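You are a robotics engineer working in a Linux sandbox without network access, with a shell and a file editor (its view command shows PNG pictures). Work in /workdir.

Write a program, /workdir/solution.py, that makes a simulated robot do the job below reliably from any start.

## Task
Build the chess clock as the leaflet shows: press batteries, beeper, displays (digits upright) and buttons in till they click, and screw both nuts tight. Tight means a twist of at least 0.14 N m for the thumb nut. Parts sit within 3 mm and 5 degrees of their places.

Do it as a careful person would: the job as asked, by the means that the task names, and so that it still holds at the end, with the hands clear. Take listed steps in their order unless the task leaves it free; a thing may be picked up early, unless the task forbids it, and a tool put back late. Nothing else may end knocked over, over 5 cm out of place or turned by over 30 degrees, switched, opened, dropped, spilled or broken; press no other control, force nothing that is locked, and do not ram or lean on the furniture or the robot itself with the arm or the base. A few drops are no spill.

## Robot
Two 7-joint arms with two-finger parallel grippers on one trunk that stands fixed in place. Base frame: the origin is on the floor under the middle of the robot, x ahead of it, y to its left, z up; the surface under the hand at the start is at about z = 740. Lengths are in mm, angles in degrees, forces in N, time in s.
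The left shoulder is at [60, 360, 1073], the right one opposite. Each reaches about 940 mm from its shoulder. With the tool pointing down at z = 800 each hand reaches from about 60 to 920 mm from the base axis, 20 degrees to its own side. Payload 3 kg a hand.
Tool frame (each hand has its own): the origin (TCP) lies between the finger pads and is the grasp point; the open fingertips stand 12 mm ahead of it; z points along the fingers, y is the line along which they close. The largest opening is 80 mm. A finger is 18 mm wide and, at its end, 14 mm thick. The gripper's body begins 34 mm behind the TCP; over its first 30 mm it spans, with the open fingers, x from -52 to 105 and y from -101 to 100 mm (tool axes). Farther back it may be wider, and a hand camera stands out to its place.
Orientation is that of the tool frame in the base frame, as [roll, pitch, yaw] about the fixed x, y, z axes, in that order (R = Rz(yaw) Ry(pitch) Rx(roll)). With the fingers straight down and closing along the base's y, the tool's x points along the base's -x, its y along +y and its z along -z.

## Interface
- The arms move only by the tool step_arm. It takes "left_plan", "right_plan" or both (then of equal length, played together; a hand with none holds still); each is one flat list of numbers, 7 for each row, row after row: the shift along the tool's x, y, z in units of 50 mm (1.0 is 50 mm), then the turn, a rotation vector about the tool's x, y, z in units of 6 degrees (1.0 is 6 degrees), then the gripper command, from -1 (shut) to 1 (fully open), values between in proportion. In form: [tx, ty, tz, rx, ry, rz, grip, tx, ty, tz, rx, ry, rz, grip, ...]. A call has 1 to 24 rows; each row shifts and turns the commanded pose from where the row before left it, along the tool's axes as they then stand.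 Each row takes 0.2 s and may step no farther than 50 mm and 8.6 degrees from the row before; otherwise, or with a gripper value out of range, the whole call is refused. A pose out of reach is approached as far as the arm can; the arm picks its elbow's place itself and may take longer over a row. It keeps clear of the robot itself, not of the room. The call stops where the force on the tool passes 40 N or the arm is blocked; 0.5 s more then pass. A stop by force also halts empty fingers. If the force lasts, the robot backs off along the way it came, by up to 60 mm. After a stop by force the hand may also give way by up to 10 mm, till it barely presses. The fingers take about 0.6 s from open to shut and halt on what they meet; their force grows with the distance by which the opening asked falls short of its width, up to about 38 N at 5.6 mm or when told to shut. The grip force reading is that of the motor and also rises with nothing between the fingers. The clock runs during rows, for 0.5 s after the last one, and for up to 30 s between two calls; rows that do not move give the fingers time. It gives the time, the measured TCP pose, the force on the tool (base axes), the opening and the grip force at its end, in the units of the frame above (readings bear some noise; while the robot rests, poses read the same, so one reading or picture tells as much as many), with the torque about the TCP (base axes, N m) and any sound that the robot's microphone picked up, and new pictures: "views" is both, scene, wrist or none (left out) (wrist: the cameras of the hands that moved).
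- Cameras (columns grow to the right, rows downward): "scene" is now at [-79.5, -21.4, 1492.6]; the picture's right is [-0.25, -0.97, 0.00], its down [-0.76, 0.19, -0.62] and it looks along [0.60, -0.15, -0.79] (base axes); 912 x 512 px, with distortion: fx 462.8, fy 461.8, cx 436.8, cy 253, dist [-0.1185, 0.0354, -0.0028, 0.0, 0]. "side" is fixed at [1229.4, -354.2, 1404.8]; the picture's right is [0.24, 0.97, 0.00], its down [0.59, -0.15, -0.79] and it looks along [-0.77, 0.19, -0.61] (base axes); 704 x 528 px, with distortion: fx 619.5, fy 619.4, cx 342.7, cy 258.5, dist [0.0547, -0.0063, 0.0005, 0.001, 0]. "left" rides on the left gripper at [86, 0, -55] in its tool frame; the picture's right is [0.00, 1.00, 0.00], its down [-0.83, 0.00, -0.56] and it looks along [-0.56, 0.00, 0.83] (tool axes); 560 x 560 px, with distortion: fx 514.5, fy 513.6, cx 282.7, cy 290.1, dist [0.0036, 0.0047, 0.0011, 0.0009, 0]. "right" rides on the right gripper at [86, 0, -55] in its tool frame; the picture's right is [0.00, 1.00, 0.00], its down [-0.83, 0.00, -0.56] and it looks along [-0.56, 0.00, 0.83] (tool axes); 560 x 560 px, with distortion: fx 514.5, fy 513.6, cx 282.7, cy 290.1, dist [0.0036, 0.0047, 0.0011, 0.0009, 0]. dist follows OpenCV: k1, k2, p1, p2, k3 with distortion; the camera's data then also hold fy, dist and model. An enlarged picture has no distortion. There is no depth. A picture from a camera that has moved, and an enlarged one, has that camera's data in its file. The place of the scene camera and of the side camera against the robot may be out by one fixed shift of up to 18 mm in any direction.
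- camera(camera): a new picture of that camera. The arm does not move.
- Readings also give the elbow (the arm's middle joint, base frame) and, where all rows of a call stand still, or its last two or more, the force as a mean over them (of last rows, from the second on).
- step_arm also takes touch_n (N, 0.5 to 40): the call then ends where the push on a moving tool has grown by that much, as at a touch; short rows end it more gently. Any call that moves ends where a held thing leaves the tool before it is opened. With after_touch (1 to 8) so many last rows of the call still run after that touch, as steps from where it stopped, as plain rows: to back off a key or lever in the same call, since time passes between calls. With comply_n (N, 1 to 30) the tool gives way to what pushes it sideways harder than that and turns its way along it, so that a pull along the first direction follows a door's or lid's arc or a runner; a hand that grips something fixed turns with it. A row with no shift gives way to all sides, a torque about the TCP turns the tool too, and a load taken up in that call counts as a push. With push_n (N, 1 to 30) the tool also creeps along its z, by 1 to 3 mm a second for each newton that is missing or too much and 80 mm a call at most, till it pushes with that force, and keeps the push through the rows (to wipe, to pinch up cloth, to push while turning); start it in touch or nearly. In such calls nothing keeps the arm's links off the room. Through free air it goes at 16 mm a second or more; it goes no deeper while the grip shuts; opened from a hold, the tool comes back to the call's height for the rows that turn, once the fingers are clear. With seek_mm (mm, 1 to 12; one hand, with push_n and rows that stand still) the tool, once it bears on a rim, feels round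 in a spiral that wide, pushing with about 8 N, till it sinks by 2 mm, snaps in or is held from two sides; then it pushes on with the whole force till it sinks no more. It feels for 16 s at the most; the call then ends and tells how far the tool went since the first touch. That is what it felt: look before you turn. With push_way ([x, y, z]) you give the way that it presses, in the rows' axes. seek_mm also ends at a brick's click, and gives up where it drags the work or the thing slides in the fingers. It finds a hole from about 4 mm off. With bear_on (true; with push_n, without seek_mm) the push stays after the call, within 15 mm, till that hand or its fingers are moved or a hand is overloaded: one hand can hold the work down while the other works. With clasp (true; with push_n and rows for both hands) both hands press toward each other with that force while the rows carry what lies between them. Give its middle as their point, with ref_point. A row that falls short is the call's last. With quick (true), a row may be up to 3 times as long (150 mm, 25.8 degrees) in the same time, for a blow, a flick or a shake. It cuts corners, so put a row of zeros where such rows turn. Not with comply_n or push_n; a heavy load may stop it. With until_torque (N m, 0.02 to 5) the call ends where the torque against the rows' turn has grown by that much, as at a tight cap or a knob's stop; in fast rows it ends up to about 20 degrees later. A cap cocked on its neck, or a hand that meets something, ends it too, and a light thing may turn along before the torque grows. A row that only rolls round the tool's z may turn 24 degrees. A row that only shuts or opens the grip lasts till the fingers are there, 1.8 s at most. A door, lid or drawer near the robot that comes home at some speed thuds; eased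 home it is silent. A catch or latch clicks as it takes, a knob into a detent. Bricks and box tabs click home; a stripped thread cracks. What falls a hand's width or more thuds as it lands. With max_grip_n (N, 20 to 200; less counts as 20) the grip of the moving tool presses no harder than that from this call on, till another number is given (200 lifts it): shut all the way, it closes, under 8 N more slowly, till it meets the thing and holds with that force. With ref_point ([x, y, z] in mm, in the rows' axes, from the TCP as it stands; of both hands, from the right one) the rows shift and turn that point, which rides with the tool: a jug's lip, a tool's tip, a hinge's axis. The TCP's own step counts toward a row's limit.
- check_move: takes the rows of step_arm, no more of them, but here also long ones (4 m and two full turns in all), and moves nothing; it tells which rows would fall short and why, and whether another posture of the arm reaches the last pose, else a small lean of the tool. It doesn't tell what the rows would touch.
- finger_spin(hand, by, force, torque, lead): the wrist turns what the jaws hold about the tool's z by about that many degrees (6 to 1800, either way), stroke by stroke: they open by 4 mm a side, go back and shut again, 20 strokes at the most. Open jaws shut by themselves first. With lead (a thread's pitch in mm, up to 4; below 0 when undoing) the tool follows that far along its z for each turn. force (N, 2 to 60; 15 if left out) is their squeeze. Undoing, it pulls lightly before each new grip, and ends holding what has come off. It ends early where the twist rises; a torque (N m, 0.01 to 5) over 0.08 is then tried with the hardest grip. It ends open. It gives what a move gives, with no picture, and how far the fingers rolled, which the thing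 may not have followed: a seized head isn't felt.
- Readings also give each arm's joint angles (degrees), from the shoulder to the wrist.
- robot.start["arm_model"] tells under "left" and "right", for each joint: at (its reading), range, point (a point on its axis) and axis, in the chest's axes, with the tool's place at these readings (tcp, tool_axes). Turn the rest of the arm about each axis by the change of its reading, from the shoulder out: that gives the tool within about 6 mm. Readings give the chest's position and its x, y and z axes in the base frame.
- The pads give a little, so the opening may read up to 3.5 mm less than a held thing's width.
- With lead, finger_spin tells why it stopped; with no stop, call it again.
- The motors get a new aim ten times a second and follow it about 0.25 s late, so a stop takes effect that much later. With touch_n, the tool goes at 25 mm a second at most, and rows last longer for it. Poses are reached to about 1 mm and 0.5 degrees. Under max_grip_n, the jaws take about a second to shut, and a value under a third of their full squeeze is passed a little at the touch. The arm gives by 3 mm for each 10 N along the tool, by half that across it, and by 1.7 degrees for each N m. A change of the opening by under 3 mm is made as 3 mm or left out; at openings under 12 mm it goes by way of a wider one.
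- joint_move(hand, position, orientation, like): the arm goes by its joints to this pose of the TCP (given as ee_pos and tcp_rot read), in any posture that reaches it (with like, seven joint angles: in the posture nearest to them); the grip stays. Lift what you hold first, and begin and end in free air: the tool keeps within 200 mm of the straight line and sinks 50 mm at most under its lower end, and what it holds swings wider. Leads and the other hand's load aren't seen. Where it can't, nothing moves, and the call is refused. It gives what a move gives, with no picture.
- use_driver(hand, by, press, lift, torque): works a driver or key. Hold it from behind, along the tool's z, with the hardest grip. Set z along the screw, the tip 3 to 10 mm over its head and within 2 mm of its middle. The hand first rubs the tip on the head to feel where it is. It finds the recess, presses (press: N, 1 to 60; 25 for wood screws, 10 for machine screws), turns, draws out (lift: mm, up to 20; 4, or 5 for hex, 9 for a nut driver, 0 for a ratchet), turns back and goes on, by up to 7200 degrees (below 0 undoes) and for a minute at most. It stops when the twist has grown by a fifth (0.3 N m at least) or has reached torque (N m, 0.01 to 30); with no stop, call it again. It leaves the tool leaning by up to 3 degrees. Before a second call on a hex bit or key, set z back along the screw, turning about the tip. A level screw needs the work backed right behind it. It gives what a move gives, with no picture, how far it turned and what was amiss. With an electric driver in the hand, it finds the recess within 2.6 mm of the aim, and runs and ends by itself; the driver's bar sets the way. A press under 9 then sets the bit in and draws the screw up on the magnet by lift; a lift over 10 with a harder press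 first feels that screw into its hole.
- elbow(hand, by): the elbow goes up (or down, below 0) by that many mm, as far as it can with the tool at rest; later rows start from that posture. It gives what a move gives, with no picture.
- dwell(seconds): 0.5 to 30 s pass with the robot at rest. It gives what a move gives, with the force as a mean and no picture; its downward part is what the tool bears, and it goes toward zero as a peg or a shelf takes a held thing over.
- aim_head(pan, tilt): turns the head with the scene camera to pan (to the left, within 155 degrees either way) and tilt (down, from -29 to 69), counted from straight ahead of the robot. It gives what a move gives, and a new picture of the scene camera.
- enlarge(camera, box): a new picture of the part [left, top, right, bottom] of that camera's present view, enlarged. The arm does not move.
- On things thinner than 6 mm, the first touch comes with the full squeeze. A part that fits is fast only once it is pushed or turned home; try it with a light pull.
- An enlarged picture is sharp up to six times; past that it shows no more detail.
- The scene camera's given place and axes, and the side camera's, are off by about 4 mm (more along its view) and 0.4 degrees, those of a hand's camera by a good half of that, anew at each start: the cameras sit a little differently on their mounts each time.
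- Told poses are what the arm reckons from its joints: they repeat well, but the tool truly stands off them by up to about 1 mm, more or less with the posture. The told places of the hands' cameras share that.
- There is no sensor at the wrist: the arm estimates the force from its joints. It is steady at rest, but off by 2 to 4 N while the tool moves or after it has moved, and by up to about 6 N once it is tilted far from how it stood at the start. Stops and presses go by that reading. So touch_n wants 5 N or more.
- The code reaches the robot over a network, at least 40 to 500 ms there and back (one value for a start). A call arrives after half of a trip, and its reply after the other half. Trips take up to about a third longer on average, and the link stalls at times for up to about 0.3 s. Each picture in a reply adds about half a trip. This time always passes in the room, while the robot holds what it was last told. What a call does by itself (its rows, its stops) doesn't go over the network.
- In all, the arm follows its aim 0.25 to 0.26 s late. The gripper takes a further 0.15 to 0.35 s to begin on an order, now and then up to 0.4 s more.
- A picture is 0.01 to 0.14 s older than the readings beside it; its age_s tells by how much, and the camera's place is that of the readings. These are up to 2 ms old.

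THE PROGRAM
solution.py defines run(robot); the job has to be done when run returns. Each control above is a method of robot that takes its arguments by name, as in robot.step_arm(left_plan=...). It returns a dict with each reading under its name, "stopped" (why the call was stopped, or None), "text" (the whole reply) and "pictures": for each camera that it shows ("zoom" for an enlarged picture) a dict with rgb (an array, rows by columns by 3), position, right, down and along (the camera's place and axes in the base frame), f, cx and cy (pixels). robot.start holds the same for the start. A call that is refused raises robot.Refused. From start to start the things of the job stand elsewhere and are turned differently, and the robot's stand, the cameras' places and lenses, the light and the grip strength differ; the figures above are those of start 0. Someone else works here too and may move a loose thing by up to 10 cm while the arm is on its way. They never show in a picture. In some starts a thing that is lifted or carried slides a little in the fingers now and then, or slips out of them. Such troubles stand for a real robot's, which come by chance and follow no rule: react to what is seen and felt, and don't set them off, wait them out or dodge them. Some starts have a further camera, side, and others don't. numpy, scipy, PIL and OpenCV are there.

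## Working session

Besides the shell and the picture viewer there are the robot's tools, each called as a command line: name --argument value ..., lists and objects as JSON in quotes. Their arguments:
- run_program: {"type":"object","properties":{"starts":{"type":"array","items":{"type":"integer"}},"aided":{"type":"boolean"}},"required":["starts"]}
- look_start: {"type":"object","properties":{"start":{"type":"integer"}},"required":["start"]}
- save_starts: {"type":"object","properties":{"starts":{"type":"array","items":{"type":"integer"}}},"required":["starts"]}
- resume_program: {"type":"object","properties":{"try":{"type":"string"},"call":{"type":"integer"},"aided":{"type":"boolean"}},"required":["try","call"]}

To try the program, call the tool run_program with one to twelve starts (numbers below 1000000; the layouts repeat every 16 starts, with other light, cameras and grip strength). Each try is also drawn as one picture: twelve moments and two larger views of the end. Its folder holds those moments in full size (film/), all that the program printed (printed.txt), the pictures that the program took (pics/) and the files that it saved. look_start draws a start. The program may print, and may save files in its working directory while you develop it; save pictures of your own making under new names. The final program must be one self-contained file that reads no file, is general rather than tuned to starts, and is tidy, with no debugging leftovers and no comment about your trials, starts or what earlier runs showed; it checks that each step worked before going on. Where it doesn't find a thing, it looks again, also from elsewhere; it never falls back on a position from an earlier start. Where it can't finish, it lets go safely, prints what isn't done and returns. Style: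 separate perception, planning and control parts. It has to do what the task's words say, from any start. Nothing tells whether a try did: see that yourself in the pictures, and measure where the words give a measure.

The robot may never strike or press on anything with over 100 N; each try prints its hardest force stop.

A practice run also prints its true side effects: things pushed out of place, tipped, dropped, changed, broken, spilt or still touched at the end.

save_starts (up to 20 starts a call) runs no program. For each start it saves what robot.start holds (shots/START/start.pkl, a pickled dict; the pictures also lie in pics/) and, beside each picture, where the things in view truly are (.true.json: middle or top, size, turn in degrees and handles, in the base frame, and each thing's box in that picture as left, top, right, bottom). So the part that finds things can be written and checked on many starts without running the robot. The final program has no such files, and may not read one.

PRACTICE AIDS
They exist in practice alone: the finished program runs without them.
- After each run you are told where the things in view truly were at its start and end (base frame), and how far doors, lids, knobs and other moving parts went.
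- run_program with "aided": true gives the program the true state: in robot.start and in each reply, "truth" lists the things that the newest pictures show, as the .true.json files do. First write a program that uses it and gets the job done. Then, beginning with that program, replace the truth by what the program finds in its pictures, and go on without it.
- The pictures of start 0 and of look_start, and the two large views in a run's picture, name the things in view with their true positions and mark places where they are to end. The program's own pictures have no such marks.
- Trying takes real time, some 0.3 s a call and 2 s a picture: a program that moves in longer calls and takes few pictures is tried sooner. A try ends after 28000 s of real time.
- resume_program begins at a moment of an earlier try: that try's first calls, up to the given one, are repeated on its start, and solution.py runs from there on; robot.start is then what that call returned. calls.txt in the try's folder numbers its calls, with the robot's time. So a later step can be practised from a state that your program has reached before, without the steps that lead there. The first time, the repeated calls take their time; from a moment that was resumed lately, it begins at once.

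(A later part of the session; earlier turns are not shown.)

```bash
cd /workdir; cat src/26_kinds.py src/27_slots.py src/28_palette.py src/30_view.py
```

```text
TABLE_Z = 740.0
TRAY_HEIGHT = 8.0


class Kind:
    """A sort of thing: its shape, how many there are, and how it comes to rest."""

    def __init__(self, name, shape, count=1, rests=None, round_=False, sway=0.2, twin=None, face=None,
                 yaws=range(0, 360, 12), apart=150):
        self.name, self.shape, self.count = name, shape, count
        self.round = round_                 # the same at every turn about its z
        self.sway = sway                    # how far it may be tilted on a tray's ridges
        self.twin = twin                    # the turn after which it looks nearly the same
        self.colours = [colour for colour in (face, shape.colour) if colour]
        self.yaws = yaws                    # the turns at which it is looked for
        self.apart = apart                  # how far apart the turns lie between which only its edges decide
        self.rests = rests or [Pose()]      # on a level surface at z = 0; the first is the usual
        low, high = shape.bounds
        self.middle, self.span = (low + high) / 2, float(np.linalg.norm(high - low))
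        self.large = self.span > 150

    def rolled(self, pose, down=-Z_AXIS):
        """The same pose; a round thing has its x down in it where it lies, and along x where it stands."""
        if not self.round:
            return pose
        towards = down if abs(pose.R[:, 2] @ down) < 0.7 else X_AXIS
        return Pose(pose.p, pose.R @ turn([0, 0, heading(towards @ pose.R)]))


def on_side(height, tip=90.0):
    """A round thing that lies with its origin at that height."""
    return Pose([0, 0, height], turn([0, tip, 0]))


def upside_down(height):
    return on_side(height, 180)


CASE = Kind("case", case_shape())
COVER = Kind("cover", cover_shape(), sway=1.0)
BOARD = Kind("board", board_shape(), sway=8.0)
ROCKER = Kind("rocker bar", rocker_shape(), rests=[Pose([0, 0, 12]), Pose([0, 0, 5])], sway=0.5, apart=360)
ON_EDGE = [Pose([0, 0, 12], turn([roll, 0, 0])) for roll in (-90, 90)]
DISPLAY = Kind("display", display_shape(), 2, [Pose(), upside_down(14), *ON_EDGE], sway=8.0,
               twin=flat_pose([0, 0, 0], 180), face="glass")
BATTERY = Kind("battery", battery_shape(), 2, [on_side(7.25)], True, 6.0, apart=360)
NUT = Kind("nut", nut_shape(), 2, [Pose(), on_side(9.85), upside_down(14)], True)
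BUTTON = Kind("button", button_shape(), 4, [on_side(6.5), Pose(), upside_down(22)], True, 1.0, upside_down(22))
PLUNGER_RESTS = [Pose(), on_side(3.8, 74), on_side(11), upside_down(37)]
WHITE_PLUNGER = Kind("white plunger", plunger_shape("white"), 1, PLUNGER_RESTS, True, apart=20)
BLACK_PLUNGER = Kind("black plunger", plunger_shape("black"), 1, PLUNGER_RESTS, True, apart=20)
BEEPER = Kind("beeper", beeper_shape(), 1, [Pose(), on_side(8), upside_down(15)], True, twin=upside_down(15))
FACING_THE_WORKER = range(-132, -47, 6)
SQUARE_TRAY = Kind("square tray", square_tray_shape(), yaws=FACING_THE_WORKER)
LONG_TRAY = Kind("long tray", long_tray_shape(), yaws=FACING_THE_WORKER)
LEAFLET = Kind("leaflet", leaflet_shape(), rests=[Pose([0, 0, 3], turn([60, 0, 0]))], yaws=FACING_THE_WORKER)

TRAYS = [SQUARE_TRAY, LONG_TRAY]
PARTS = [COVER, BOARD, ROCKER, DISPLAY, BATTERY, NUT, WHITE_PLUNGER, BUTTON, BLACK_PLUNGER, BEEPER]


class Slot:
    """A part's place in the case's frame."""

    def __init__(self, name, kind, place, entry, catch, base, rot=None):
        self.name, self.kind, self.pose = name, kind, Pose(place, rot)
        self.entry = entry                  # how far above its place it first meets a guide
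        self.catch = catch                  # lower than this, it has passed all the guides' rims
        self.base = base                    # the kind of part that bears those guides
        self.top = np.r_[place[:2], self.pose(kind.shape.corners)[:, 2].max()]

    @property
    def variants(self):
        """The poses in this place that come to the same."""
        upright = self.kind.round and self.pose.tilt < 1
        step = 15 if upright else 180 if self.kind in (BATTERY, ROCKER) else 360
        return [Pose(self.pose.p, turn([0, 0, yaw]) @ self.pose.R) for yaw in range(0, 360, step)]


SIDES = (("left", -1), ("right", 1))
SLOTS = [
    *(Slot(f"{name} battery", BATTERY, [side * 40, -14, 14.7], 13, 7.5, CASE, turn([0, 90, 0]))
      for name, side in SIDES),
    Slot("beeper", BEEPER, [0, -14, 6], 4, 2.3, CASE),
    Slot("board", BOARD, [0, -14, 23], 26, 1.6, CASE),
    *(Slot(f"{name} display", DISPLAY, [side * 42, -2, 25], 3.5, 2.9, BOARD) for name, side in SIDES),
    *(Slot(f"button {number}", BUTTON, [x, -32, 25], 7, 4, BOARD) for number, x in enumerate((-39, -13, 13, 39), 1)),
    Slot("rocker bar", ROCKER, [0, 34, 29.8], 10, 2, CASE),
    Slot("cover", COVER, [0, 0, 26], 23, 2.3, CASE),
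    *(Slot(f"{name} nut", NUT, [side * 73, -32, 41], 8, 6, CASE) for name, side in SIDES),
    Slot("white plunger", WHITE_PLUNGER, [-50, 34, 35], 19, 4, COVER),
    Slot("black plunger", BLACK_PLUNGER, [50, 34, 35], 19, 4, COVER),
]
CLICKING = (BEEPER, BATTERY, DISPLAY, BUTTON)


# ======================================================================================
# Perception: colours, pictures, and the finding and fitting of shapes in them
# ======================================================================================

# Shades of each colour, as tints (see below) relative to the table's: weight, middle, spread.
SHADES = [
    ("table", 0.77, (0.004, -0.002, -0.04), (0.019, 0.016, 0.21)),
    ("table", 0.23, (0.009, -0.009, -0.35), (0.024, 0.018, 0.36)),
    ("wood", 0.44, (0.342, -0.456, 0.09), (0.020, 0.027, 0.18)),
    ("wood", 0.39, (0.311, -0.396, 0.08), (0.018, 0.029, 0.27)),
    ("wood", 0.17, (0.360, -0.489, -0.72), (0.040, 0.074, 0.44)),
    ("red", 0.28, (0.643, -0.110, -0.41), (0.166, 0.020, 0.29)),
    ("red", 0.40, (1.053, -0.092, -0.64), (0.107, 0.020, 0.21)),
    ("red", 0.33, (1.107, -0.038, -1.49), (0.379, 0.058, 0.39)),
    ("green", 0.20, (-0.224, -0.383, -0.25), (0.122, 0.078, 0.28)),
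    ("green", 0.35, (-0.656, -0.614, -0.71), (0.102, 0.048, 0.19)),
    ("green", 0.44, (-0.904, -0.694, -0.89), (0.053, 0.026, 0.18)),
    ("glass", 0.46, (0.109, -0.259, 0.27), (0.016, 0.029, 0.18)),
    ("glass", 0.54, (0.098, -0.279, 0.12), (0.016, 0.018, 0.23)),
    ("black", 0.45, (0.167, -0.111, -0.90), (0.028, 0.024, 0.30)),
    ("black", 0.21, (0.262, -0.268, -1.37), (0.127, 0.118, 0.37)),
    ("black", 0.33, (0.016, -0.002, -1.57), (0.048, 0.037, 0.30)),
    ("orange", 0.38, (0.555, -0.871, -0.16), (0.037, 0.191, 0.29)),
    ("orange", 0.62, (0.623, -1.532, -0.56), (0.023, 0.243, 0.29)),
    ("brass", 0.49, (0.415, -1.109, -0.35), (0.024, 0.100, 0.31)),
    ("brass", 0.27, (0.240, -0.904, -0.87), (0.034, 0.162, 0.19)),
    ("brass", 0.24, (0.449, -1.316, -1.03), (0.059, 0.120, 0.30)),
    ("brass", 0.10, (0.200, -0.700, 0.60), (0.040, 0.200, 0.25)),
    ("cream", 0.47, (0.209, -0.257, 0.38), (0.015, 0.020, 0.22)),
    ("cream", 0.36, (0.210, -0.266, 0.22), (0.017, 0.021, 0.25)),
    ("cream", 0.18, (0.165, -0.214, -0.39), (0.053, 0.063, 0.27)),
    ("white", 0.65, (0.181, -0.162, 0.45), (0.016, 0.016, 0.22)),
    ("white", 0.17, (0.206, -0.183, -0.21), (0.078, 0.061, 0.27)),
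    ("white", 0.18, (0.297, -0.340, -0.37), (0.019, 0.030, 0.17)),
]
# How far the second colour passes for the first, as it does in shade or in glare.
LIKENESS = {
    ("white", "cream"): 0.7, ("cream", "white"): 0.7, ("glass", "white"): 0.6, ("glass", "cream"): 0.5,
    ("paper", "white"): 1.0, ("paper", "cream"): 1.0, ("paper", "wood"): 0.7, ("paper", "black"): 0.7,
}
COLOURS = list(dict.fromkeys(name for name, *_ in [*SHADES, *LIKENESS]))


def tints(rgb):
    """Red against green, blue against green, and brightness, all as logarithms."""
    log = np.log(np.asarray(rgb, np.float32) + 6)
    return np.stack([log[..., 0] - log[..., 1], log[..., 2] - log[..., 1], log.mean(-1)], -1)


class Palette:
    """Tells colours apart for one camera, whose cast it takes from the blue table."""

    MIDDLES = np.array([middle for _, _, middle, _ in SHADES], np.float32)
    SPREADS = np.array([spread for *_, spread in SHADES], np.float32)
    WEIGHTS = np.array([weight for _, weight, *_ in SHADES], np.float32)
    MEMBERS = np.array([[LIKENESS.get((colour, name), name == colour) for colour in COLOURS]
                        for name, *_ in SHADES], np.float32)

    def __init__(self, rgb):
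        pixels = tints(cv2.blur(rgb, (5, 5))[::3, ::3]).reshape(-1, 3)
        pixels = pixels[pixels[:, 2] > np.percentile(pixels[:, 2], 90) - 0.9]
        blueness = pixels[:, 1] - pixels[:, 0]
        self.cast = np.median(pixels[np.abs(blueness - np.percentile(blueness, 90)) < 0.03], axis=0)
        for _ in range(3):
            near = np.linalg.norm(pixels[:, :2] - self.cast[:2], axis=1) < 0.05
            self.cast = np.median(pixels[near], axis=0)

    def shares(self, rgb):
        """For each pixel, how well it passes for each of COLOURS."""
        tint = (tints(rgb) - self.cast).reshape(-1, 3)
        sharp = self.SPREADS ** -2
        square = tint ** 2 @ sharp.T - 2 * tint @ (self.MIDDLES * sharp).T + (self.MIDDLES ** 2 * sharp).sum(1)
        density = (1 + square / 7) ** -5 * self.WEIGHTS / self.SPREADS.prod(1)
        return (density @ self.MEMBERS / (density.sum(1, keepdims=True) + 0.3)).reshape(*np.shape(rgb)[:-1], -1)


def colour_weights(names, own):
    """Turns colour names into weights on COLOURS; the ground round a part is 'not its own'."""
    weights = (np.asarray(names)[..., None] == np.array(COLOURS)).astype(np.float32)
    weights[np.isin(names, ("", "other")), COLOURS.index(own)] = -1
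    return weights


class View:
    """An undistorted picture with its camera; correction is the camera's error on its mount."""

    def __init__(self, picture, correction=None, palette=None):
        self.focal = np.array([picture["f"], picture.get("fy", picture["f"])], float)
        self.centre = np.array([picture["cx"], picture["cy"]], float)
        self.rgb = np.ascontiguousarray(picture["rgb"])
        if "dist" in picture:
            matrix = np.diag([*self.focal, 1.0])
            matrix[:2, 2] = self.centre
            self.rgb = cv2.undistort(self.rgb, matrix, np.array(picture["dist"], float))
        self.size = np.array(self.rgb.shape[1::-1])
        self.told = camera_pose(picture)
        self.camera = self.told @ (correction or Pose())
        self.smooth = cv2.GaussianBlur(self.rgb.astype(np.float32), (0, 0), 0.8)
        self.palette = palette or Palette(self.rgb)
        self.screens = []                   # (shape, pose) of things that hide parts of the view

    def screened(self, screens):
        """The same view with more things in the way."""
        view = copy.copy(self)
        view.screens = self.screens + screens
        return view

    def project(self, points):
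        local = self.camera.inverse()(points)
        return local[..., :2] / np.maximum(local[..., 2:], 1e-3) * self.focal + self.centre

    def rays(self, pixels):
        """Directions through the pixels, each one unit deep."""
        flat = (np.asarray(pixels, float) - self.centre) / self.focal
        return np.concatenate([flat, np.ones_like(flat[..., :1])], -1) @ self.camera.R.T

    def at_height(self, pixels, z):
        rays = self.rays(pixels)
        return self.camera.p + rays * ((z - self.camera.p[2]) / rays[..., 2:])

    def depth(self, points):
        return (np.asarray(points, float) - self.camera.p) @ self.camera.R[:, 2]

    def scale(self, point):
        """Pixels per mm at that point."""
        return float(self.focal[0] / max(self.depth(point), 1.0))

    def contains(self, pixels, margin=0.0):
        return ((pixels >= margin) & (pixels <= self.size - 1 - margin)).all(-1)

    def hidden(self, points, skin=-0.6):
        covered = np.zeros(len(points), bool)
        for shape, pose in self.screens:
            inverse = pose.inverse()
            covered |= shape.hides(inverse(self.camera.p), inverse(points), skin)
        return covered

    def shows(self, points):
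        points = np.atleast_2d(points)
        return self.contains(self.project(points)) & ~self.hidden(points)

    def expected_colours(self, shape, pose, pixels):
        """The colours that the shape would give these pixels."""
        names = shape.colours_along(pose.inverse()(self.camera.p), self.rays(pixels.reshape(-1, 2)) @ pose.R)
        return names.reshape(pixels.shape[:-1])

    def colours(self, pixels):
        return self.palette.shares(sample(self.smooth, pixels))


def camera_pose(picture):
    axes = np.array([picture["right"], picture["down"], picture["along"]], float).T
    left, _, right = np.linalg.svd(axes)
    return Pose(picture["position"], left @ right)


def stitched(pictures):
    """One picture from enlarged parts of the same view."""
    focal = float(np.median([picture["f"] for picture in pictures]))
    spans = [np.array([[0, 0], np.array(picture["rgb"].shape[1::-1]) - 1]) - [picture["cx"], picture["cy"]]
             for picture in pictures]
    corners = np.vstack([span * focal / picture["f"] for span, picture in zip(spans, pictures)])
    centre, size = -corners.min(0), np.ptp(corners, axis=0).astype(int)
    rgb = np.zeros((size[1], size[0], 3), np.uint8)
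    for picture in pictures:
        gain = focal / picture["f"]
        shift = centre - gain * np.array([picture["cx"], picture["cy"]])
        cv2.warpAffine(np.ascontiguousarray(picture["rgb"]), np.c_[gain * np.eye(2), shift], size.tolist(),
                       rgb, cv2.INTER_LINEAR, cv2.BORDER_TRANSPARENT)
    return {**pictures[0], "rgb": rgb, "f": focal, "cx": centre[0], "cy": centre[1]}


def sample(image, pixels):
    """Bilinear values of an image at a two-dimensional array of pixel places."""
    pixels = pixels.astype(np.float32)
    return cv2.remap(image, pixels[..., 0], pixels[..., 1], cv2.INTER_LINEAR,
                     borderMode=cv2.BORDER_REPLICATE)


def pixel_grid(low, high, step):
    return np.stack(np.meshgrid(np.arange(low[0], high[0], step), np.arange(low[1], high[1], step)), -1)


class Edges:
    """The edge points of a shape that a view shows, and where the picture has their edges."""

    def __init__(self, view, shape, pose):
        self.view, self.shape, self.pose = view, shape, pose
        self.scale = view.scale(pose.p)
        eye = pose.inverse()(view.camera.p)
        sharp, tangents, shifts = shape.edges(eye)
        points = sharp + shifts
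        pixels = view.project(pose(points))
        along = view.project(pose(points + 0.1 * tangents)) - pixels
        keep = view.contains(pixels, 4) & (np.linalg.norm(along, axis=1) > 0.025 * self.scale)
        keep[keep] = ~shape.hides(eye, sharp[keep]) & ~view.hidden(pose(sharp[keep]))
        self.points, self.pixels = points[keep], pixels[keep]
        self.normals = unit(along[keep]) @ np.array([[0.0, 1.0], [-1.0, 0.0]])
        self.found = np.zeros(len(self.points))
        self.weights = np.zeros(len(self.points))

    def __len__(self):
        return len(self.points)

    def _profiles(self, offsets, breadth):
        sideways = self.normals[:, ::-1] * [1, -1]
        line = self.pixels[:, None] + offsets[None, :, None] * self.normals[:, None]
        return sum(sample(self.view.smooth, line + shift * sideways[:, None])
                   for shift in (-breadth, 0, breadth)) / 3

    def match_colour(self, reach):
        """Finds along each normal, within reach (mm), where the colours change as they should."""
        sides = [self.view.expected_colours(self.shape, self.pose, self.pixels + step * self.scale * self.normals)
                 for step in (-0.7, 0.7)]
        before, after = (np.maximum(colour_weights(names, self.shape.colour), 0) for names in sides)
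        pitch = max(0.6, reach * self.scale / 14)
        depth = max(3, int(round(1.2 * self.scale / pitch)))
        count = int(np.ceil(reach * self.scale / pitch)) + depth
        offsets = (np.arange(2 * count) - count + 0.5) * pitch
        profile = np.einsum("pok,pk->po", self.view.palette.shares(self._profiles(offsets, 1.0)), before - after)
        sums = np.pad(np.cumsum(profile, 1), ((0, 0), (1, 0)))
        drop = (2 * sums[:, depth:-depth] - sums[:, :-2 * depth] - sums[:, 2 * depth:]) / depth
        places = np.arange(depth - count, count - depth + 1) * pitch
        best = (drop * np.exp(-0.7 * (places / (reach * self.scale)) ** 2)).argmax(1)
        self.found = places[best]
        self.weights = np.clip((drop[np.arange(len(best)), best] - 0.2) / 0.3, 0, 1)

    def evidence(self, reach, pitch):
        """For each point and each offset along its normal (pixels), how clear a step lies there."""
        count = int(np.ceil(reach / pitch)) + 2
        profile = self._profiles(np.arange(-count, count + 1) * pitch, 1.5)
        slope = np.linalg.norm(profile[:, 2:] - profile[:, :-2], axis=2)
        peak = (slope[:, 1:-1] >= slope[:, :-2]) & (slope[:, 1:-1] > slope[:, 2:])
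        excess = np.maximum(slope[:, 1:-1] - 2 * np.median(slope), 0)
        return peak * excess / (excess + 8)

    def match_contrast(self, reach):
        """Finds along each normal, within reach (mm), the clearest step in the picture."""
        reach = max(1.5, reach * self.scale)
        pitch = max(0.5, reach / 12)
        count = int(np.ceil(reach / pitch)) + 3
        offsets = np.arange(-count, count + 1) * pitch
        profile = self._profiles(offsets, 1.5)
        slope = np.linalg.norm(profile[:, 4:] - profile[:, :-4], axis=2)
        middle, places = slope[:, 1:-1], offsets[3:-3]
        peak = (middle >= slope[:, :-2]) & (middle > slope[:, 2:])
        best = (peak * np.sqrt(middle) * np.exp(-(places / reach) ** 2)).argmax(1)
        rows = np.arange(len(best))
        before, top, after = slope[rows, best], slope[rows, best + 1], slope[rows, best + 2]
        bend = np.minimum(before - 2 * top + after, -1e-6)
        self.found = places[best] + pitch * np.clip((before - after) / (2 * bend), -0.5, 0.5)
        self.weights = peak[rows, best] * np.clip((top - 4.0) / 14.0, 0, 1)

    def misses(self, pose):
        """How far, in pixels, the edges at this pose lie from those found."""
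        return ((self.view.project(pose(self.points)) - self.pixels) * self.normals).sum(1) - self.found

    def slopes(self, pose):
        """Change of the misses with a nudge of the pose."""
        view, world = self.view, pose(self.points)
        local = view.camera.inverse()(world)
        scaled = self.normals * view.focal / local[:, 2:]
        gradient = np.c_[scaled, -(scaled * local[:, :2]).sum(1) / local[:, 2]] @ view.camera.R.T
        return np.c_[gradient, np.radians(np.cross(world - pose.p, gradient))]

    def trust(self, misses, reach):
        """Least-squares weights that pass over stray matches; the wider the search, the less."""
        noise = max(0.6, 0.4 * reach * self.scale)
        return self.weights / (1 + (misses / noise) ** 2) ** 2 / (2 * noise) ** 2


def matched_edges(views, shape, pose, by_colour, reach):
    """For each view that shows the shape, its edges with their matches."""
    edges = [seen for seen in (Edges(view, shape, pose) for view in views) if len(seen)]
    for seen in edges:
        (seen.match_colour if by_colour else seen.match_contrast)(reach)
    return edges


ROUGH_STAGES = [(True, 6.0), (True, 3.5), (True, 2.0), (True, 1.2)]
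FINE_STAGES = [(False, 1.0), (False, 0.7), (False, 0.45), (False, 0.35)]


def fit(views, shape, pose, spread, stages=ROUGH_STAGES + FINE_STAGES, prior=None):
    """The pose at which the shape's edges meet the pictures'; spread is the doubt about prior."""
    prior, firmness = prior or pose, np.diag(np.asarray(spread, float) ** -2)
    for by_colour, reach in stages:
        edges = matched_edges(views, shape, pose, by_colour, reach)
        for _ in range(3):
            matrix, pull = firmness.copy(), firmness @ prior.offset_from(pose)
            for seen in edges:
                misses, slopes = seen.misses(pose), seen.slopes(pose)
                weighted = slopes.T * seen.trust(misses, reach)
                matrix += weighted @ slopes
                pull -= weighted @ misses
            pose = pose.nudged(np.linalg.solve(matrix, pull))
    return pose


def edge_support(views, shape, pose):
    """The share of the shape's visible edges that the pictures bear out."""
    shares = [seen.weights * np.exp(-(seen.found / max(1.2, 0.4 * seen.scale)) ** 2)
              for seen in matched_edges(views, shape, pose, False, 0.8)]
    return float(np.concatenate(shares).mean()) if shares else 0.0


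def vote(views, shape, pose, spread):
    """The pose, within about that spread, at which most of the shape's edges fall on the pictures'."""
    spread, pitch, half = np.asarray(spread, float), 0.15, 40
    edges = [seen for seen in (Edges(view, shape, pose) for view in views) if len(seen)]
    if not edges:
        return pose
    table = np.vstack([seen.evidence(half * pitch * seen.scale - 1e-6, pitch * seen.scale) for seen in edges])
    slopes = np.vstack([seen.slopes(pose) / seen.scale for seen in edges])
    every = len(table) // 400 + 1
    table, slopes = table[::every], slopes[::every]
    random, rows = np.random.default_rng(0), np.arange(len(table))
    best, scatter = np.zeros((1, 6)), np.diag(spread ** 2)
    for blur in (0.7, 0.5, 0.35, 0.25, 0.2):
        blurred = np.max([np.roll(table, step, 1) * np.exp(-0.5 * (step * pitch / blur) ** 2)
                          for step in range(-9, 10)], 0)
        steps = best[random.integers(len(best), size=3000)] + random.multivariate_normal(np.zeros(6), scatter, 3000)
        steps = np.vstack([best, np.zeros(6), steps])
        columns = np.round(steps @ slopes.T / pitch).astype(int).clip(-half, half) + half
        scores = blurred[rows, columns].mean(1) - 0.004 * ((steps / spread) ** 2).sum(1)
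        best = steps[np.argsort(-scores)[:40]]
        scatter = np.linalg.inv(slopes.T @ slopes / len(slopes) / (0.3 * blur) ** 2 + np.diag(4 / spread ** 2))
    return pose.nudged(best[0])


def refine(views, shape, pose, spread):
    """The fit that begins where the vote falls."""
    return fit(views, shape, vote(views, shape, pose, spread), spread, FINE_STAGES[2:], pose)
```

```bash
cd /workdir; cat src/32_search.py src/34_calibrate.py src/36_world.py
```

```text
def table_behind(view, point):
    return view.at_height(view.project(point), TABLE_Z)


class Sighting:
    """A pose of a kind of thing, and how well a view bears it out (1 is perfect)."""

    def __init__(self, view, kind, pose):
        self.pose = pose
        self.spot = table_behind(view, pose(kind.middle))
        self.score = ((colour_support(view, kind, pose) + edge_support([view], kind.shape, pose)) / 2
                      + 0.1 * mark_support(view, kind.shape, pose))


class Stencil:
    """The colours that a shape gives a coarse grid of pixels, with a rim of ground round it."""

    CELLS = 40

    def __init__(self, view, kind, pose):
        centre = pose(kind.middle)
        self.step = view.scale(centre) * kind.span / self.CELLS
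        self.origin = view.project(centre)
        corners = (view.project(pose(kind.shape.corners)) - self.origin) / self.step
        self.low = np.floor(corners.min(0).clip(-self.CELLS)).astype(int) - 3
        self.cells = pixel_grid(self.low, corners.max(0).clip(None, self.CELLS) + 4, 1)
        self.pixels = self.origin + self.step * self.cells
        names = view.expected_colours(kind.shape, pose, self.pixels)
        near = cv2.dilate((names != "").astype(np.uint8), np.ones((5, 5), np.uint8)) > 0
        self.weights = colour_weights(names, kind.shape.colour) * near[..., None]
        groups = [(names == name) & near for name in np.unique(names) if name != "any"]
        whole = sum(np.sqrt(group.sum()) for group in groups if (self.weights[group] > 0).any())
        for group in groups:
            own = (self.weights[group] > 0).any()
            self.weights[group] /= np.sqrt(group.sum()) * whole if own else 1.6 * max(group.sum(), 20)


def visible_colours(view, pixels, depth):
    """Colour shares at the pixels, and which of the pixels show things at that depth at all."""
    points = view.camera.p + depth * view.rays(pixels.reshape(-1, 2))
    free = view.contains(pixels) & ~view.hidden(points).reshape(pixels.shape[:-1])
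    return view.colours(pixels), free


def colour_support(view, kind, pose):
    """How well the colours in the picture agree with the shape at that pose."""
    stencil = Stencil(view, kind, pose)
    shares, free = visible_colours(view, stencil.pixels, view.depth(pose(kind.middle)))
    seen = np.maximum(stencil.weights[free], 0).sum()
    return float((stencil.weights * shares)[free].sum() / max(seen, 0.4))


def mark_support(view, shape, pose):
    """From -1 to 1: whether the shape's dark marks are there, if the view can show them."""
    contrasts = []
    for pair in shape.marks:
        pair = np.array(pair, float)
        if view.shows(pose(pair)).all() and not shape.hides(pose.inverse()(view.camera.p), pair, 0).any():
            dark, light = tints(sample(view.smooth, view.project(pose(pair))[None]))[0, :, 2]
            contrasts.append(np.clip((light - dark) / 0.2 - 1, -1, 1))
    return float(np.mean(contrasts)) if contrasts else 0.0


def rest_poses(kind, rest):
    yaws = [0] if kind.round and rest.tilt % 180 < 1 else kind.yaws
    return [flat_pose([0, 0, 0], yaw) @ rest for yaw in yaws]


def stencil_matches(view, kind, pixel, floor, reach, poses):
    """For each resting pose, its best place within reach (mm) of a pixel, with its score."""
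    matches, seen = [], {}
    for pose in poses:
        middle = pose(kind.middle)
        level_z = floor + middle[2]
        centre = view.at_height(pixel, level_z)
        stencil = Stencil(view, kind, pose.shifted(centre - middle))
        shift = int(reach * Stencil.CELLS / kind.span) + 1
        edge = Stencil.CELLS + 5 + shift
        if round(level_z) not in seen:
            pixels = pixel + stencil.step * pixel_grid([-edge] * 2, [edge + 1] * 2, 1)
            shares, free = visible_colours(view, pixels, view.depth(centre))
            seen[round(level_z)] = np.where(free[..., None], shares, np.float32(0.3))
        left, top = stencil.low + edge - shift
        rows, columns = np.array(stencil.weights.shape[:2]) + 2 * shift
        window = seen[round(level_z)][top:top + rows, left:left + columns]
        scores = sum(cv2.matchTemplate(np.ascontiguousarray(window[..., index]),
                                       np.ascontiguousarray(stencil.weights[..., index]), cv2.TM_CCORR)
                     for index in np.flatnonzero(stencil.weights.any((0, 1))))
        _, score, _, cell = cv2.minMaxLoc(scores)
        found = view.at_height(pixel + stencil.step * (np.array(cell) - shift), level_z)
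        matches.append((score, pose.shifted(found - middle)))
    return matches


ASKEW = 12.0                                # the tilt of a thing that has come to lie on others


def resting_spread(kind, sway):
    return [10, 10, 0.4 + sway * kind.span / 200, sway, sway, 15]


def stages_for(kind):
    """Matching stages that begin with a reach to suit the kind's size."""
    wide = [(True, kind.span * share) for share in (0.06, 0.04) if kind.span * share > 6]
    return wide + [stage for stage in ROUGH_STAGES if stage[1] < kind.span / 7] + FINE_STAGES[:3]


def settled(view, kind, pose):
    """The sighting that a rough pose leads to; askew only if it will not do as it rests."""
    sighting = Sighting(view, kind, fit([view], kind.shape, pose, resting_spread(kind, kind.sway), stages_for(kind)))
    if 0.2 < sighting.score < 0.62 and kind in PARTS:
        askew = Sighting(view, kind, fit([view], kind.shape, pose, resting_spread(kind, ASKEW), stages_for(kind)))
        askew.score -= 0.05
        return max(sighting, askew, key=lambda rival: rival.score)
    return sighting


def distinct(matches, apart):
    """The best matches whose turns lie more than that far apart."""
    kept = []
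    for score, pose in sorted(matches, key=lambda match: -match[0]):
        if all(abs(turn_of(pose.R @ other.R.T)[2]) > apart for _, other in kept):
            kept.append((score, pose))
    return kept


def best_near(view, kind, pixel, floor, reach):
    """The best sighting of a kind within reach (mm) of a pixel, resting on that floor."""
    rivals = []
    for rank, rest in enumerate(kind.rests):
        matches = stencil_matches(view, kind, pixel, floor, reach, rest_poses(kind, rest))
        rivals += [(score, pose, 0.03 * min(rank, 2)) for score, pose in distinct(matches, kind.apart)]
    bar = max(0.2, max(rival[0] for rival in rivals) - 0.2)
    sightings = []
    for score, pose, rarity in rivals:
        if score >= bar:
            sightings.append(settled(view, kind, pose))
            sightings[-1].score -= rarity
    return max(sightings, key=lambda sighting: sighting.score, default=None)


class ColourMap:
    """A view's colours at a coarse pitch, with what is already accounted for struck out."""

    def __init__(self, view, pitch):
        self.view = view
        self.step = pitch * view.scale(view.at_height(view.size / 2, TABLE_Z))
        self.pixels = pixel_grid([0, 0], view.size, self.step)
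        self.shares = view.colours(self.pixels)
        self.open = np.ones(self.pixels.shape[:2], bool)

    def strike(self, shape, pose, grounds=(), margin=2):
        """Strikes out a thing, but for those of its colours on which another thing would show."""
        corners = self.view.project(pose(shape.corners))
        inside = np.ones_like(self.open)
        if self.view.depth(pose(shape.corners)).min() > 1:
            inside = ((self.pixels >= corners.min(0)) & (self.pixels <= corners.max(0))).all(-1)
        covered = np.zeros(self.open.shape, np.uint8)
        covered[inside] = ~np.isin(self.view.expected_colours(shape, pose, self.pixels[inside]), ("", *grounds))
        self.open &= cv2.dilate(covered, np.ones((2 * margin + 1,) * 2, np.uint8)) == 0

    def blobs(self, colour, least):
        """Middle pixel and size (mm) of each patch of that colour with at least that area (mm2)."""
        mask = ((cv2.blur(self.shares[..., COLOURS.index(colour)], (3, 3)) > 0.45) & self.open).astype(np.uint8)
        _, _, stats, middles = cv2.connectedComponentsWithStats(mask)
        found = []
        for (*_, width, height, area), middle in zip(stats[1:], middles[1:]):
            pixel = middle * self.step
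            pitch = self.step / self.view.scale(self.view.at_height(pixel, TABLE_Z))
            if area * pitch ** 2 >= least:
                found.append((pixel, max(width, height) * pitch))
        return found


def calibrate(views, targets, doubt):
    """A camera's error on its mount, known to doubt (mm), and the poses of what it sees.

    Each target is a shape, its rough pose and the spread of that pose.
    """
    spreads = [[doubt] * 3 + [0.4] * 3] + [[0.2] * 3 + [0.04] * 3] * len(views)
    spreads += [spread for _, _, spread in targets]
    firmness = np.array(spreads, float).ravel() ** -2
    state, first_target = np.zeros((len(spreads), 6)), 1 + len(views)
    start = views[0].told.inverse() @ views[0].camera

    def arrange():
        correction = start.nudged(state[0])
        for view, error in zip(views, state[1:]):
            view.camera = view.told.nudged(error) @ correction
        return correction, [pose.nudged(step) for (_, pose, _), step in zip(targets, state[first_target:])]

    for by_colour, reach in ROUGH_STAGES + FINE_STAGES:
        matches = [(index, seen) for index, pose in enumerate(arrange()[1])
                   for seen in matched_edges(views, targets[index][0], pose, by_colour, reach)]
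        for _ in range(3):
            poses = arrange()[1]
            matrix, pull = np.diag(firmness), -firmness * state.ravel()
            for index, seen in matches:
                misses, camera = seen.misses(poses[index]), seen.view.camera
                slopes = np.zeros((len(seen), *state.shape))
                slopes[:, first_target + index] = seen.slopes(poses[index])
                shift = -slopes[:, first_target + index, :3]
                swing = np.radians(np.cross(poses[index](seen.points) - camera.p, shift))
                slopes[:, 0] = np.c_[shift @ seen.view.told.R, swing @ seen.view.told.R]
                slopes[:, 1 + views.index(seen.view)] = np.c_[shift, swing]
                slopes = slopes.reshape(len(seen), -1)
                weighted = slopes.T * seen.trust(misses, reach)
                matrix += weighted @ slopes
                pull -= weighted @ misses
            state += np.linalg.solve(matrix, pull).reshape(state.shape)
    return arrange()


class Thing:
    """Something on the table; doubt is how far (mm) its pose may be out."""

    def __init__(self, kind, pose, doubt=2.0):
        self.kind, self.pose, self.doubt = kind, pose, doubt

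    @property
    def centre(self):
        return self.pose(self.kind.middle)

    @property
    def outline(self):
        return self.pose(self.kind.shape.corners)

    @property
    def screen(self):
        return self.kind.shape, self.pose

    def distance(self, points):
        return self.kind.shape.distance(self.pose.inverse()(np.atleast_2d(points)))

    def heights(self, points):
        """How far over the table its top is at each point's place; zero beside it."""
        inverse, down = self.pose.inverse(), -self.pose.R[2:]
        drops = [self.kind.shape.entries(inverse([x, y, TABLE_Z + 100]), down).min() for x, y, _ in points]
        return np.maximum(100 - np.array(drops), 0)


class World:
    """What is known of the table: its outline, the things on it and how far the clock is built."""

    LEAST_SCORE = 0.5

    def __init__(self, hands):
        self.hands = hands
        self.outline = None
        self.things = []
        self.clock = Thing(CASE, None)      # its kind grows with each part that goes in
        self.seated = {}                    # slot: the part's pose in the case's frame
        self.mishaps = []                   # the picks that have failed

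    def of_kind(self, *kinds):
        return [thing for thing in self.things if thing.kind in kinds]

    def others(self, *skipped):
        return [thing for thing in self.things if thing not in skipped]

    def unseen(self, kind):
        """How many things of a kind are neither known on the table, nor held, nor in the clock."""
        held = {hand.load.thing for hand in self.hands if hand.load}
        return kind.count - sum(known.kind is kind for known in [*self.things, *held, *self.seated])

    def mishaps_at(self, thing):
        return [pick for pick in self.mishaps
                if pick.thing.kind is thing.kind and np.linalg.norm(pick.thing.centre - thing.centre) < 10]

    def parts_within(self, pose, margin):
        """The loose parts that reach into the case's outline at that pose, widened by the margin."""
        def intrudes(thing):
            points = pose.inverse()(thing.pose(thing.kind.shape.probes))
            return (np.abs(points[:, :2]) < CASE.shape.bounds[1][:2] + margin).all(1).any()

        return list(filter(intrudes, self.of_kind(*PARTS)))

    def assembly(self, slots, shape):
        """The shape with the parts of these slots added, in the case's frame."""
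        for slot in slots:
            shape.include(slot.kind.shape, self.seated[slot])
        return shape

    def seat(self, slot, pose):
        """Takes a part into the clock's shape, or with no pose out of it again."""
        self.seated[slot] = pose
        if pose is None:
            del self.seated[slot]
        self.clock.kind = Kind("clock", self.assembly(self.seated, case_shape())) if self.seated else CASE

    def floors(self, view, pixel, skipped=None):
        """The heights of the table, trays and large parts on which a thing at this pixel may lie."""
        levels = np.arange(0.0, 60.0, 4.0)
        points = np.array([view.at_height(pixel, TABLE_Z + height + 10) for height in levels])
        trays, parts = np.zeros((2, len(levels)))
        for thing in self.others(skipped):
            if thing.kind in TRAYS:
                trays = np.maximum(trays, np.minimum(thing.heights(points), TRAY_HEIGHT))
            elif thing.kind.large and thing.kind is not LEAFLET:
                parts = np.maximum(parts, thing.heights(points))
        raised = parts[(parts > 0) & (np.abs(parts - levels) < 4)]
        return TABLE_Z + np.unique(np.r_[trays[:4], raised].round())

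    def find_table(self, view):
        colours = ColourMap(view, 3.0)
        blue = (colours.shares[..., COLOURS.index("table")] > 0.5).astype(np.uint8)
        _, labels, stats, _ = cv2.connectedComponentsWithStats(
            cv2.morphologyEx(blue, cv2.MORPH_OPEN, np.ones((3, 3), np.uint8)))
        points = view.at_height(colours.pixels[labels == 1 + stats[1:, 4].argmax()], TABLE_Z)
        self.outline = cv2.convexHull(points[:, :2].astype(np.float32))[:, 0]

    def table_map(self, view, pitch, known=()):
        """A colour map of the table alone, without the view's screens and the known things."""
        colours = ColourMap(view, pitch)
        points = view.at_height(colours.pixels, TABLE_Z + 5)
        for a, b in zip(self.outline, np.roll(self.outline, -1, axis=0)):
            colours.open &= (points[..., :2] - a) @ [a[1] - b[1], b[0] - a[0]] >= 0
        for shape, pose in view.screens:
            colours.strike(shape, pose, margin=5)
        for thing in known:
            strike_thing(colours, thing)
        return colours

    def find_leaflet(self, view):
        """The leaflet, in a list; as its colour says little, a fit is made at every turn."""
        poses = rest_poses(LEAFLET, LEAFLET.rests[0])
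        sightings = [settled(view, LEAFLET, pose)
                     for pixel, _ in self.table_map(view, 3.0).blobs(LEAFLET.shape.colour, 12000)
                     for _, pose in stencil_matches(view, LEAFLET, pixel, TABLE_Z, 220, poses)]
        return [Thing(LEAFLET, found.pose, 8.0) for found in best_of(sightings, 1, self.LEAST_SCORE)]

    def sightings(self, colours, kind, colour):
        """The best sightings of a kind at each patch of that colour, but for the parts that are in the clock."""
        view, least_area = colours.view, 0.06 * kind.span ** 2 / (1 + 2 * (kind is ROCKER))
        built_in = [table_behind(view, self.clock.pose(pose(kind.middle)))
                    for slot, pose in self.seated.items() if slot.kind is kind]
        for pixel, size in colours.blobs(colour, least_area):
            reach = max(0.3 * kind.span, min(size / 2, kind.span) - 0.2 * kind.span)
            for floor in self.floors(view, pixel):
                found = best_near(view, kind, pixel, floor, reach)
                if found and all(np.linalg.norm(found.spot - spot) > 8 for spot in built_in):
                    yield found

    def find(self, colours, kind):
        """Adds the unseen things of a kind that show in what the colour map leaves open."""
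        for colour in kind.colours:
            sightings = self.sightings(colours, kind, colour) if self.unseen(kind) > 0 else ()
            for found in best_of(sightings, self.unseen(kind), self.LEAST_SCORE - 0.1 * kind.large):
                thing = self.clock if kind is self.clock.kind else Thing(kind, found.pose)
                thing.pose, thing.doubt = found.pose, 2.0
                self.things.append(thing)
                strike_thing(colours, thing)

    def survey(self, wide, close):
        """Finds everything anew in a wide and a close picture of the whole table."""
        self.find_table(wide)
        self.things = self.find_leaflet(wide) or self.of_kind(LEAFLET)
        colours = self.table_map(close, 1.3, self.things)
        for kind in [*TRAYS, self.clock.kind]:
            self.find(colours, kind)
        if self.clock.pose and self.unseen(self.clock.kind) > 0:
            self.things.append(self.clock)  # hidden for now, as under a part that fell on it
        for kind in PARTS:
            self.find(colours, kind)

    def discover(self, view):
        """Adds the things that have been unseen so far and show in this view."""
        kinds = [kind for kind in (self.clock.kind, *PARTS) if self.unseen(kind) > 0]
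        colours = self.table_map(view, 1.3, self.things) if kinds else None
        for kind in kinds:
            self.find(colours, kind)

    def sight(self, view, thing, reach):
        """The thing's best sighting near where it is believed to be, if that is good enough."""
        pixel = view.project(thing.centre)
        rivals = [settled(view, thing.kind, thing.pose)]
        if reach:
            rivals += [best_near(view, thing.kind, pixel, floor, reach) for floor in self.floors(view, pixel, thing)]
        return next(iter(best_of(rivals, 1, self.LEAST_SCORE - 0.1)), None)

    def measured(self, views, thing):
        """A thing's pose from several views: flat on its floor, unless they speak against it."""
        kind, shape = thing.kind, thing.kind.shape
        rough = fit(views, shape, thing.pose, [8, 8, 8, ASKEW, ASKEW, 10], stages_for(kind))
        free = best_refined(views, shape, [thing.pose, rough], [2, 2, 2, 1 + kind.sway, 1 + kind.sway, 3])
        free = right_way_round(views, kind, free)
        flat = refine(views, shape, grounded(kind, free), [1.5, 1.5, 0.4, 0.05, 0.05, 2])
        return flat if edge_support(views, shape, flat) > 0.93 * edge_support(views, shape, free) else free

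    def tracked(self, views):
        """The clock's pose, which may have been pushed or turned a little since it was last seen."""
        kind, pose, spread = self.clock.kind, self.clock.pose, [2, 2, 0.4, 0.05, 0.05, 2]
        rough = fit(views, kind.shape, pose, resting_spread(kind, kind.sway), stages_for(kind))
        pose = best_refined(views, kind.shape, [grounded(CASE, pose), grounded(CASE, rough)], spread)
        if edge_support(views, kind.shape, pose) < 0.45:
            found = best_near(views[0], kind, views[0].project(self.clock.centre), TABLE_Z, 50)
            if found:
                return best_refined(views, kind.shape, [pose, grounded(CASE, found.pose)], spread)
        return pose

    def sits(self, views, slot):
        """Whether the part that counts as seated is in its place, or in its guides just over it."""
        shape, place = slot.kind.shape, self.clock.pose @ self.seated[slot]
        rest = self.assembly([other for other in self.seated if other is not slot], case_shape())
        views = [view.screened([(rest, self.clock.pose)]) for view in views]
        guesses = [place.lifted(share * slot.catch) for share in (0, 0.5, 1)]
        pose = best_refined(views, shape, guesses, [1, 1, 1.5, 1.5, 1.5, 1])
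        offset = pose.offset_from(place)
        shown = edge_support(views, shape, pose) > 0.3
        if slot.kind.round:
            shown = shown or np.mean([colour_support(view, slot.kind, pose) for view in views]) > 0.55
        square = slot.kind.round or np.linalg.norm(offset[3:]) < 4.5
        return shown and square and np.linalg.norm(offset[:2]) < 2.8 and offset[2] < slot.catch

    def guided_frame(self, views, base):
        """The case's frame, shifted by as much as the part of that kind sits off its place."""
        if base is CASE:
            return self.clock.pose
        guides = self.assembly([slot for slot in self.seated if base in (slot.kind, slot.base)], Shape("red", 2.0))
        views = [view.screened([(CASE.shape, self.clock.pose)]) for view in views]
        return refine(views, guides, self.clock.pose, [0.6, 0.6, 0.3, 0.1, 0.1, 0.4])


def grounded(kind, pose):
    """The nearest pose in which a thing lies flat on the table or on a tray."""
    upward, height = kind.rolled(pose).R[2], pose.p[2] - TABLE_Z
    rest = min(kind.rests, key=lambda rest: angle_between(rest.R[2], upward) + abs(rest.p[2] - height) / 10)
    floor = TABLE_Z + TRAY_HEIGHT * (height - rest.p[2] > TRAY_HEIGHT / 2)
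    axis = 2 if 1 < rest.tilt < 179 else 0
    return flat_pose([*pose.p[:2], floor], heading(pose.R[:, axis]) - heading(rest.R[:, axis])) @ rest


def best_refined(views, shape, guesses, spread):
    poses = [refine(views, shape, guess, spread) for guess in guesses]
    return max(poses, key=lambda pose: edge_support(views, shape, pose))


def right_way_round(views, kind, pose):
    """Of a pose and its twin, the one that the thing's marks speak for."""
    def evidence(pose):
        if kind is BUTTON:
            return groove_depth(views, pose)
        return np.mean([mark_support(view, kind.shape, pose) for view in views])

    if kind.twin is None:
        return pose
    rivals = [refine(views, kind.shape, rival, [1, 1, 1, 1, 1, 2]) for rival in (pose, pose @ kind.twin)]
    return max(rivals, key=evidence)


def groove_depth(views, pose):
    """How much darker than its surroundings the line is where a button's groove should be."""
    depths = []
    for view in views:
        facing = heading(pose.inverse()(view.camera.p))
        band = [[6.5 * level(facing + angle) + (GROOVE_Z + z) * Z_AXIS for angle in range(-40, 41, 8)]
                for z in np.arange(-2.5, 2.55, 0.1)]
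        profile = tints(sample(view.smooth, view.project(pose(band))))[..., 2].mean(1)
        depths.append(((profile[:-12] + profile[12:]) / 2 - profile[6:-6]).max())
    return float(np.mean(depths))


def held_pose(view, shape, gripped):
    """A thing's pose in the fingers, from a view in the tool frame, and whether it has slid there."""
    firm = refine([view], shape, gripped, [0.8, 0.4, 0.4, 0.3, 0.8, 0.3])
    slid = best_refined([view], shape, [gripped.lifted(sag) for sag in (-4, 0, 4)], [2.5, 0.4, 2.5, 0.3, 5, 0.3])
    if edge_support([view], shape, slid) > 1.15 * edge_support([view], shape, firm) + 0.03:
        return slid, True
    return firm, False


def strike_thing(colours, thing):
    if thing.kind is LEAFLET:
        colours.strike(*thing.screen, margin=6)
    else:
        colours.strike(*thing.screen, ("wood", "red", "green") if thing.kind.large else ())


def best_of(sightings, count, least):
    """The best so many of the sightings that are good enough and lie apart."""
    kept = []
    for sighting in sorted(filter(None, sightings), key=lambda sighting: -sighting.score):
        apart = all(np.linalg.norm(sighting.spot - other.spot) > 11 for other in kept)
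        if sighting.score >= least and apart:
            kept.append(sighting)
    return kept[:count]
```

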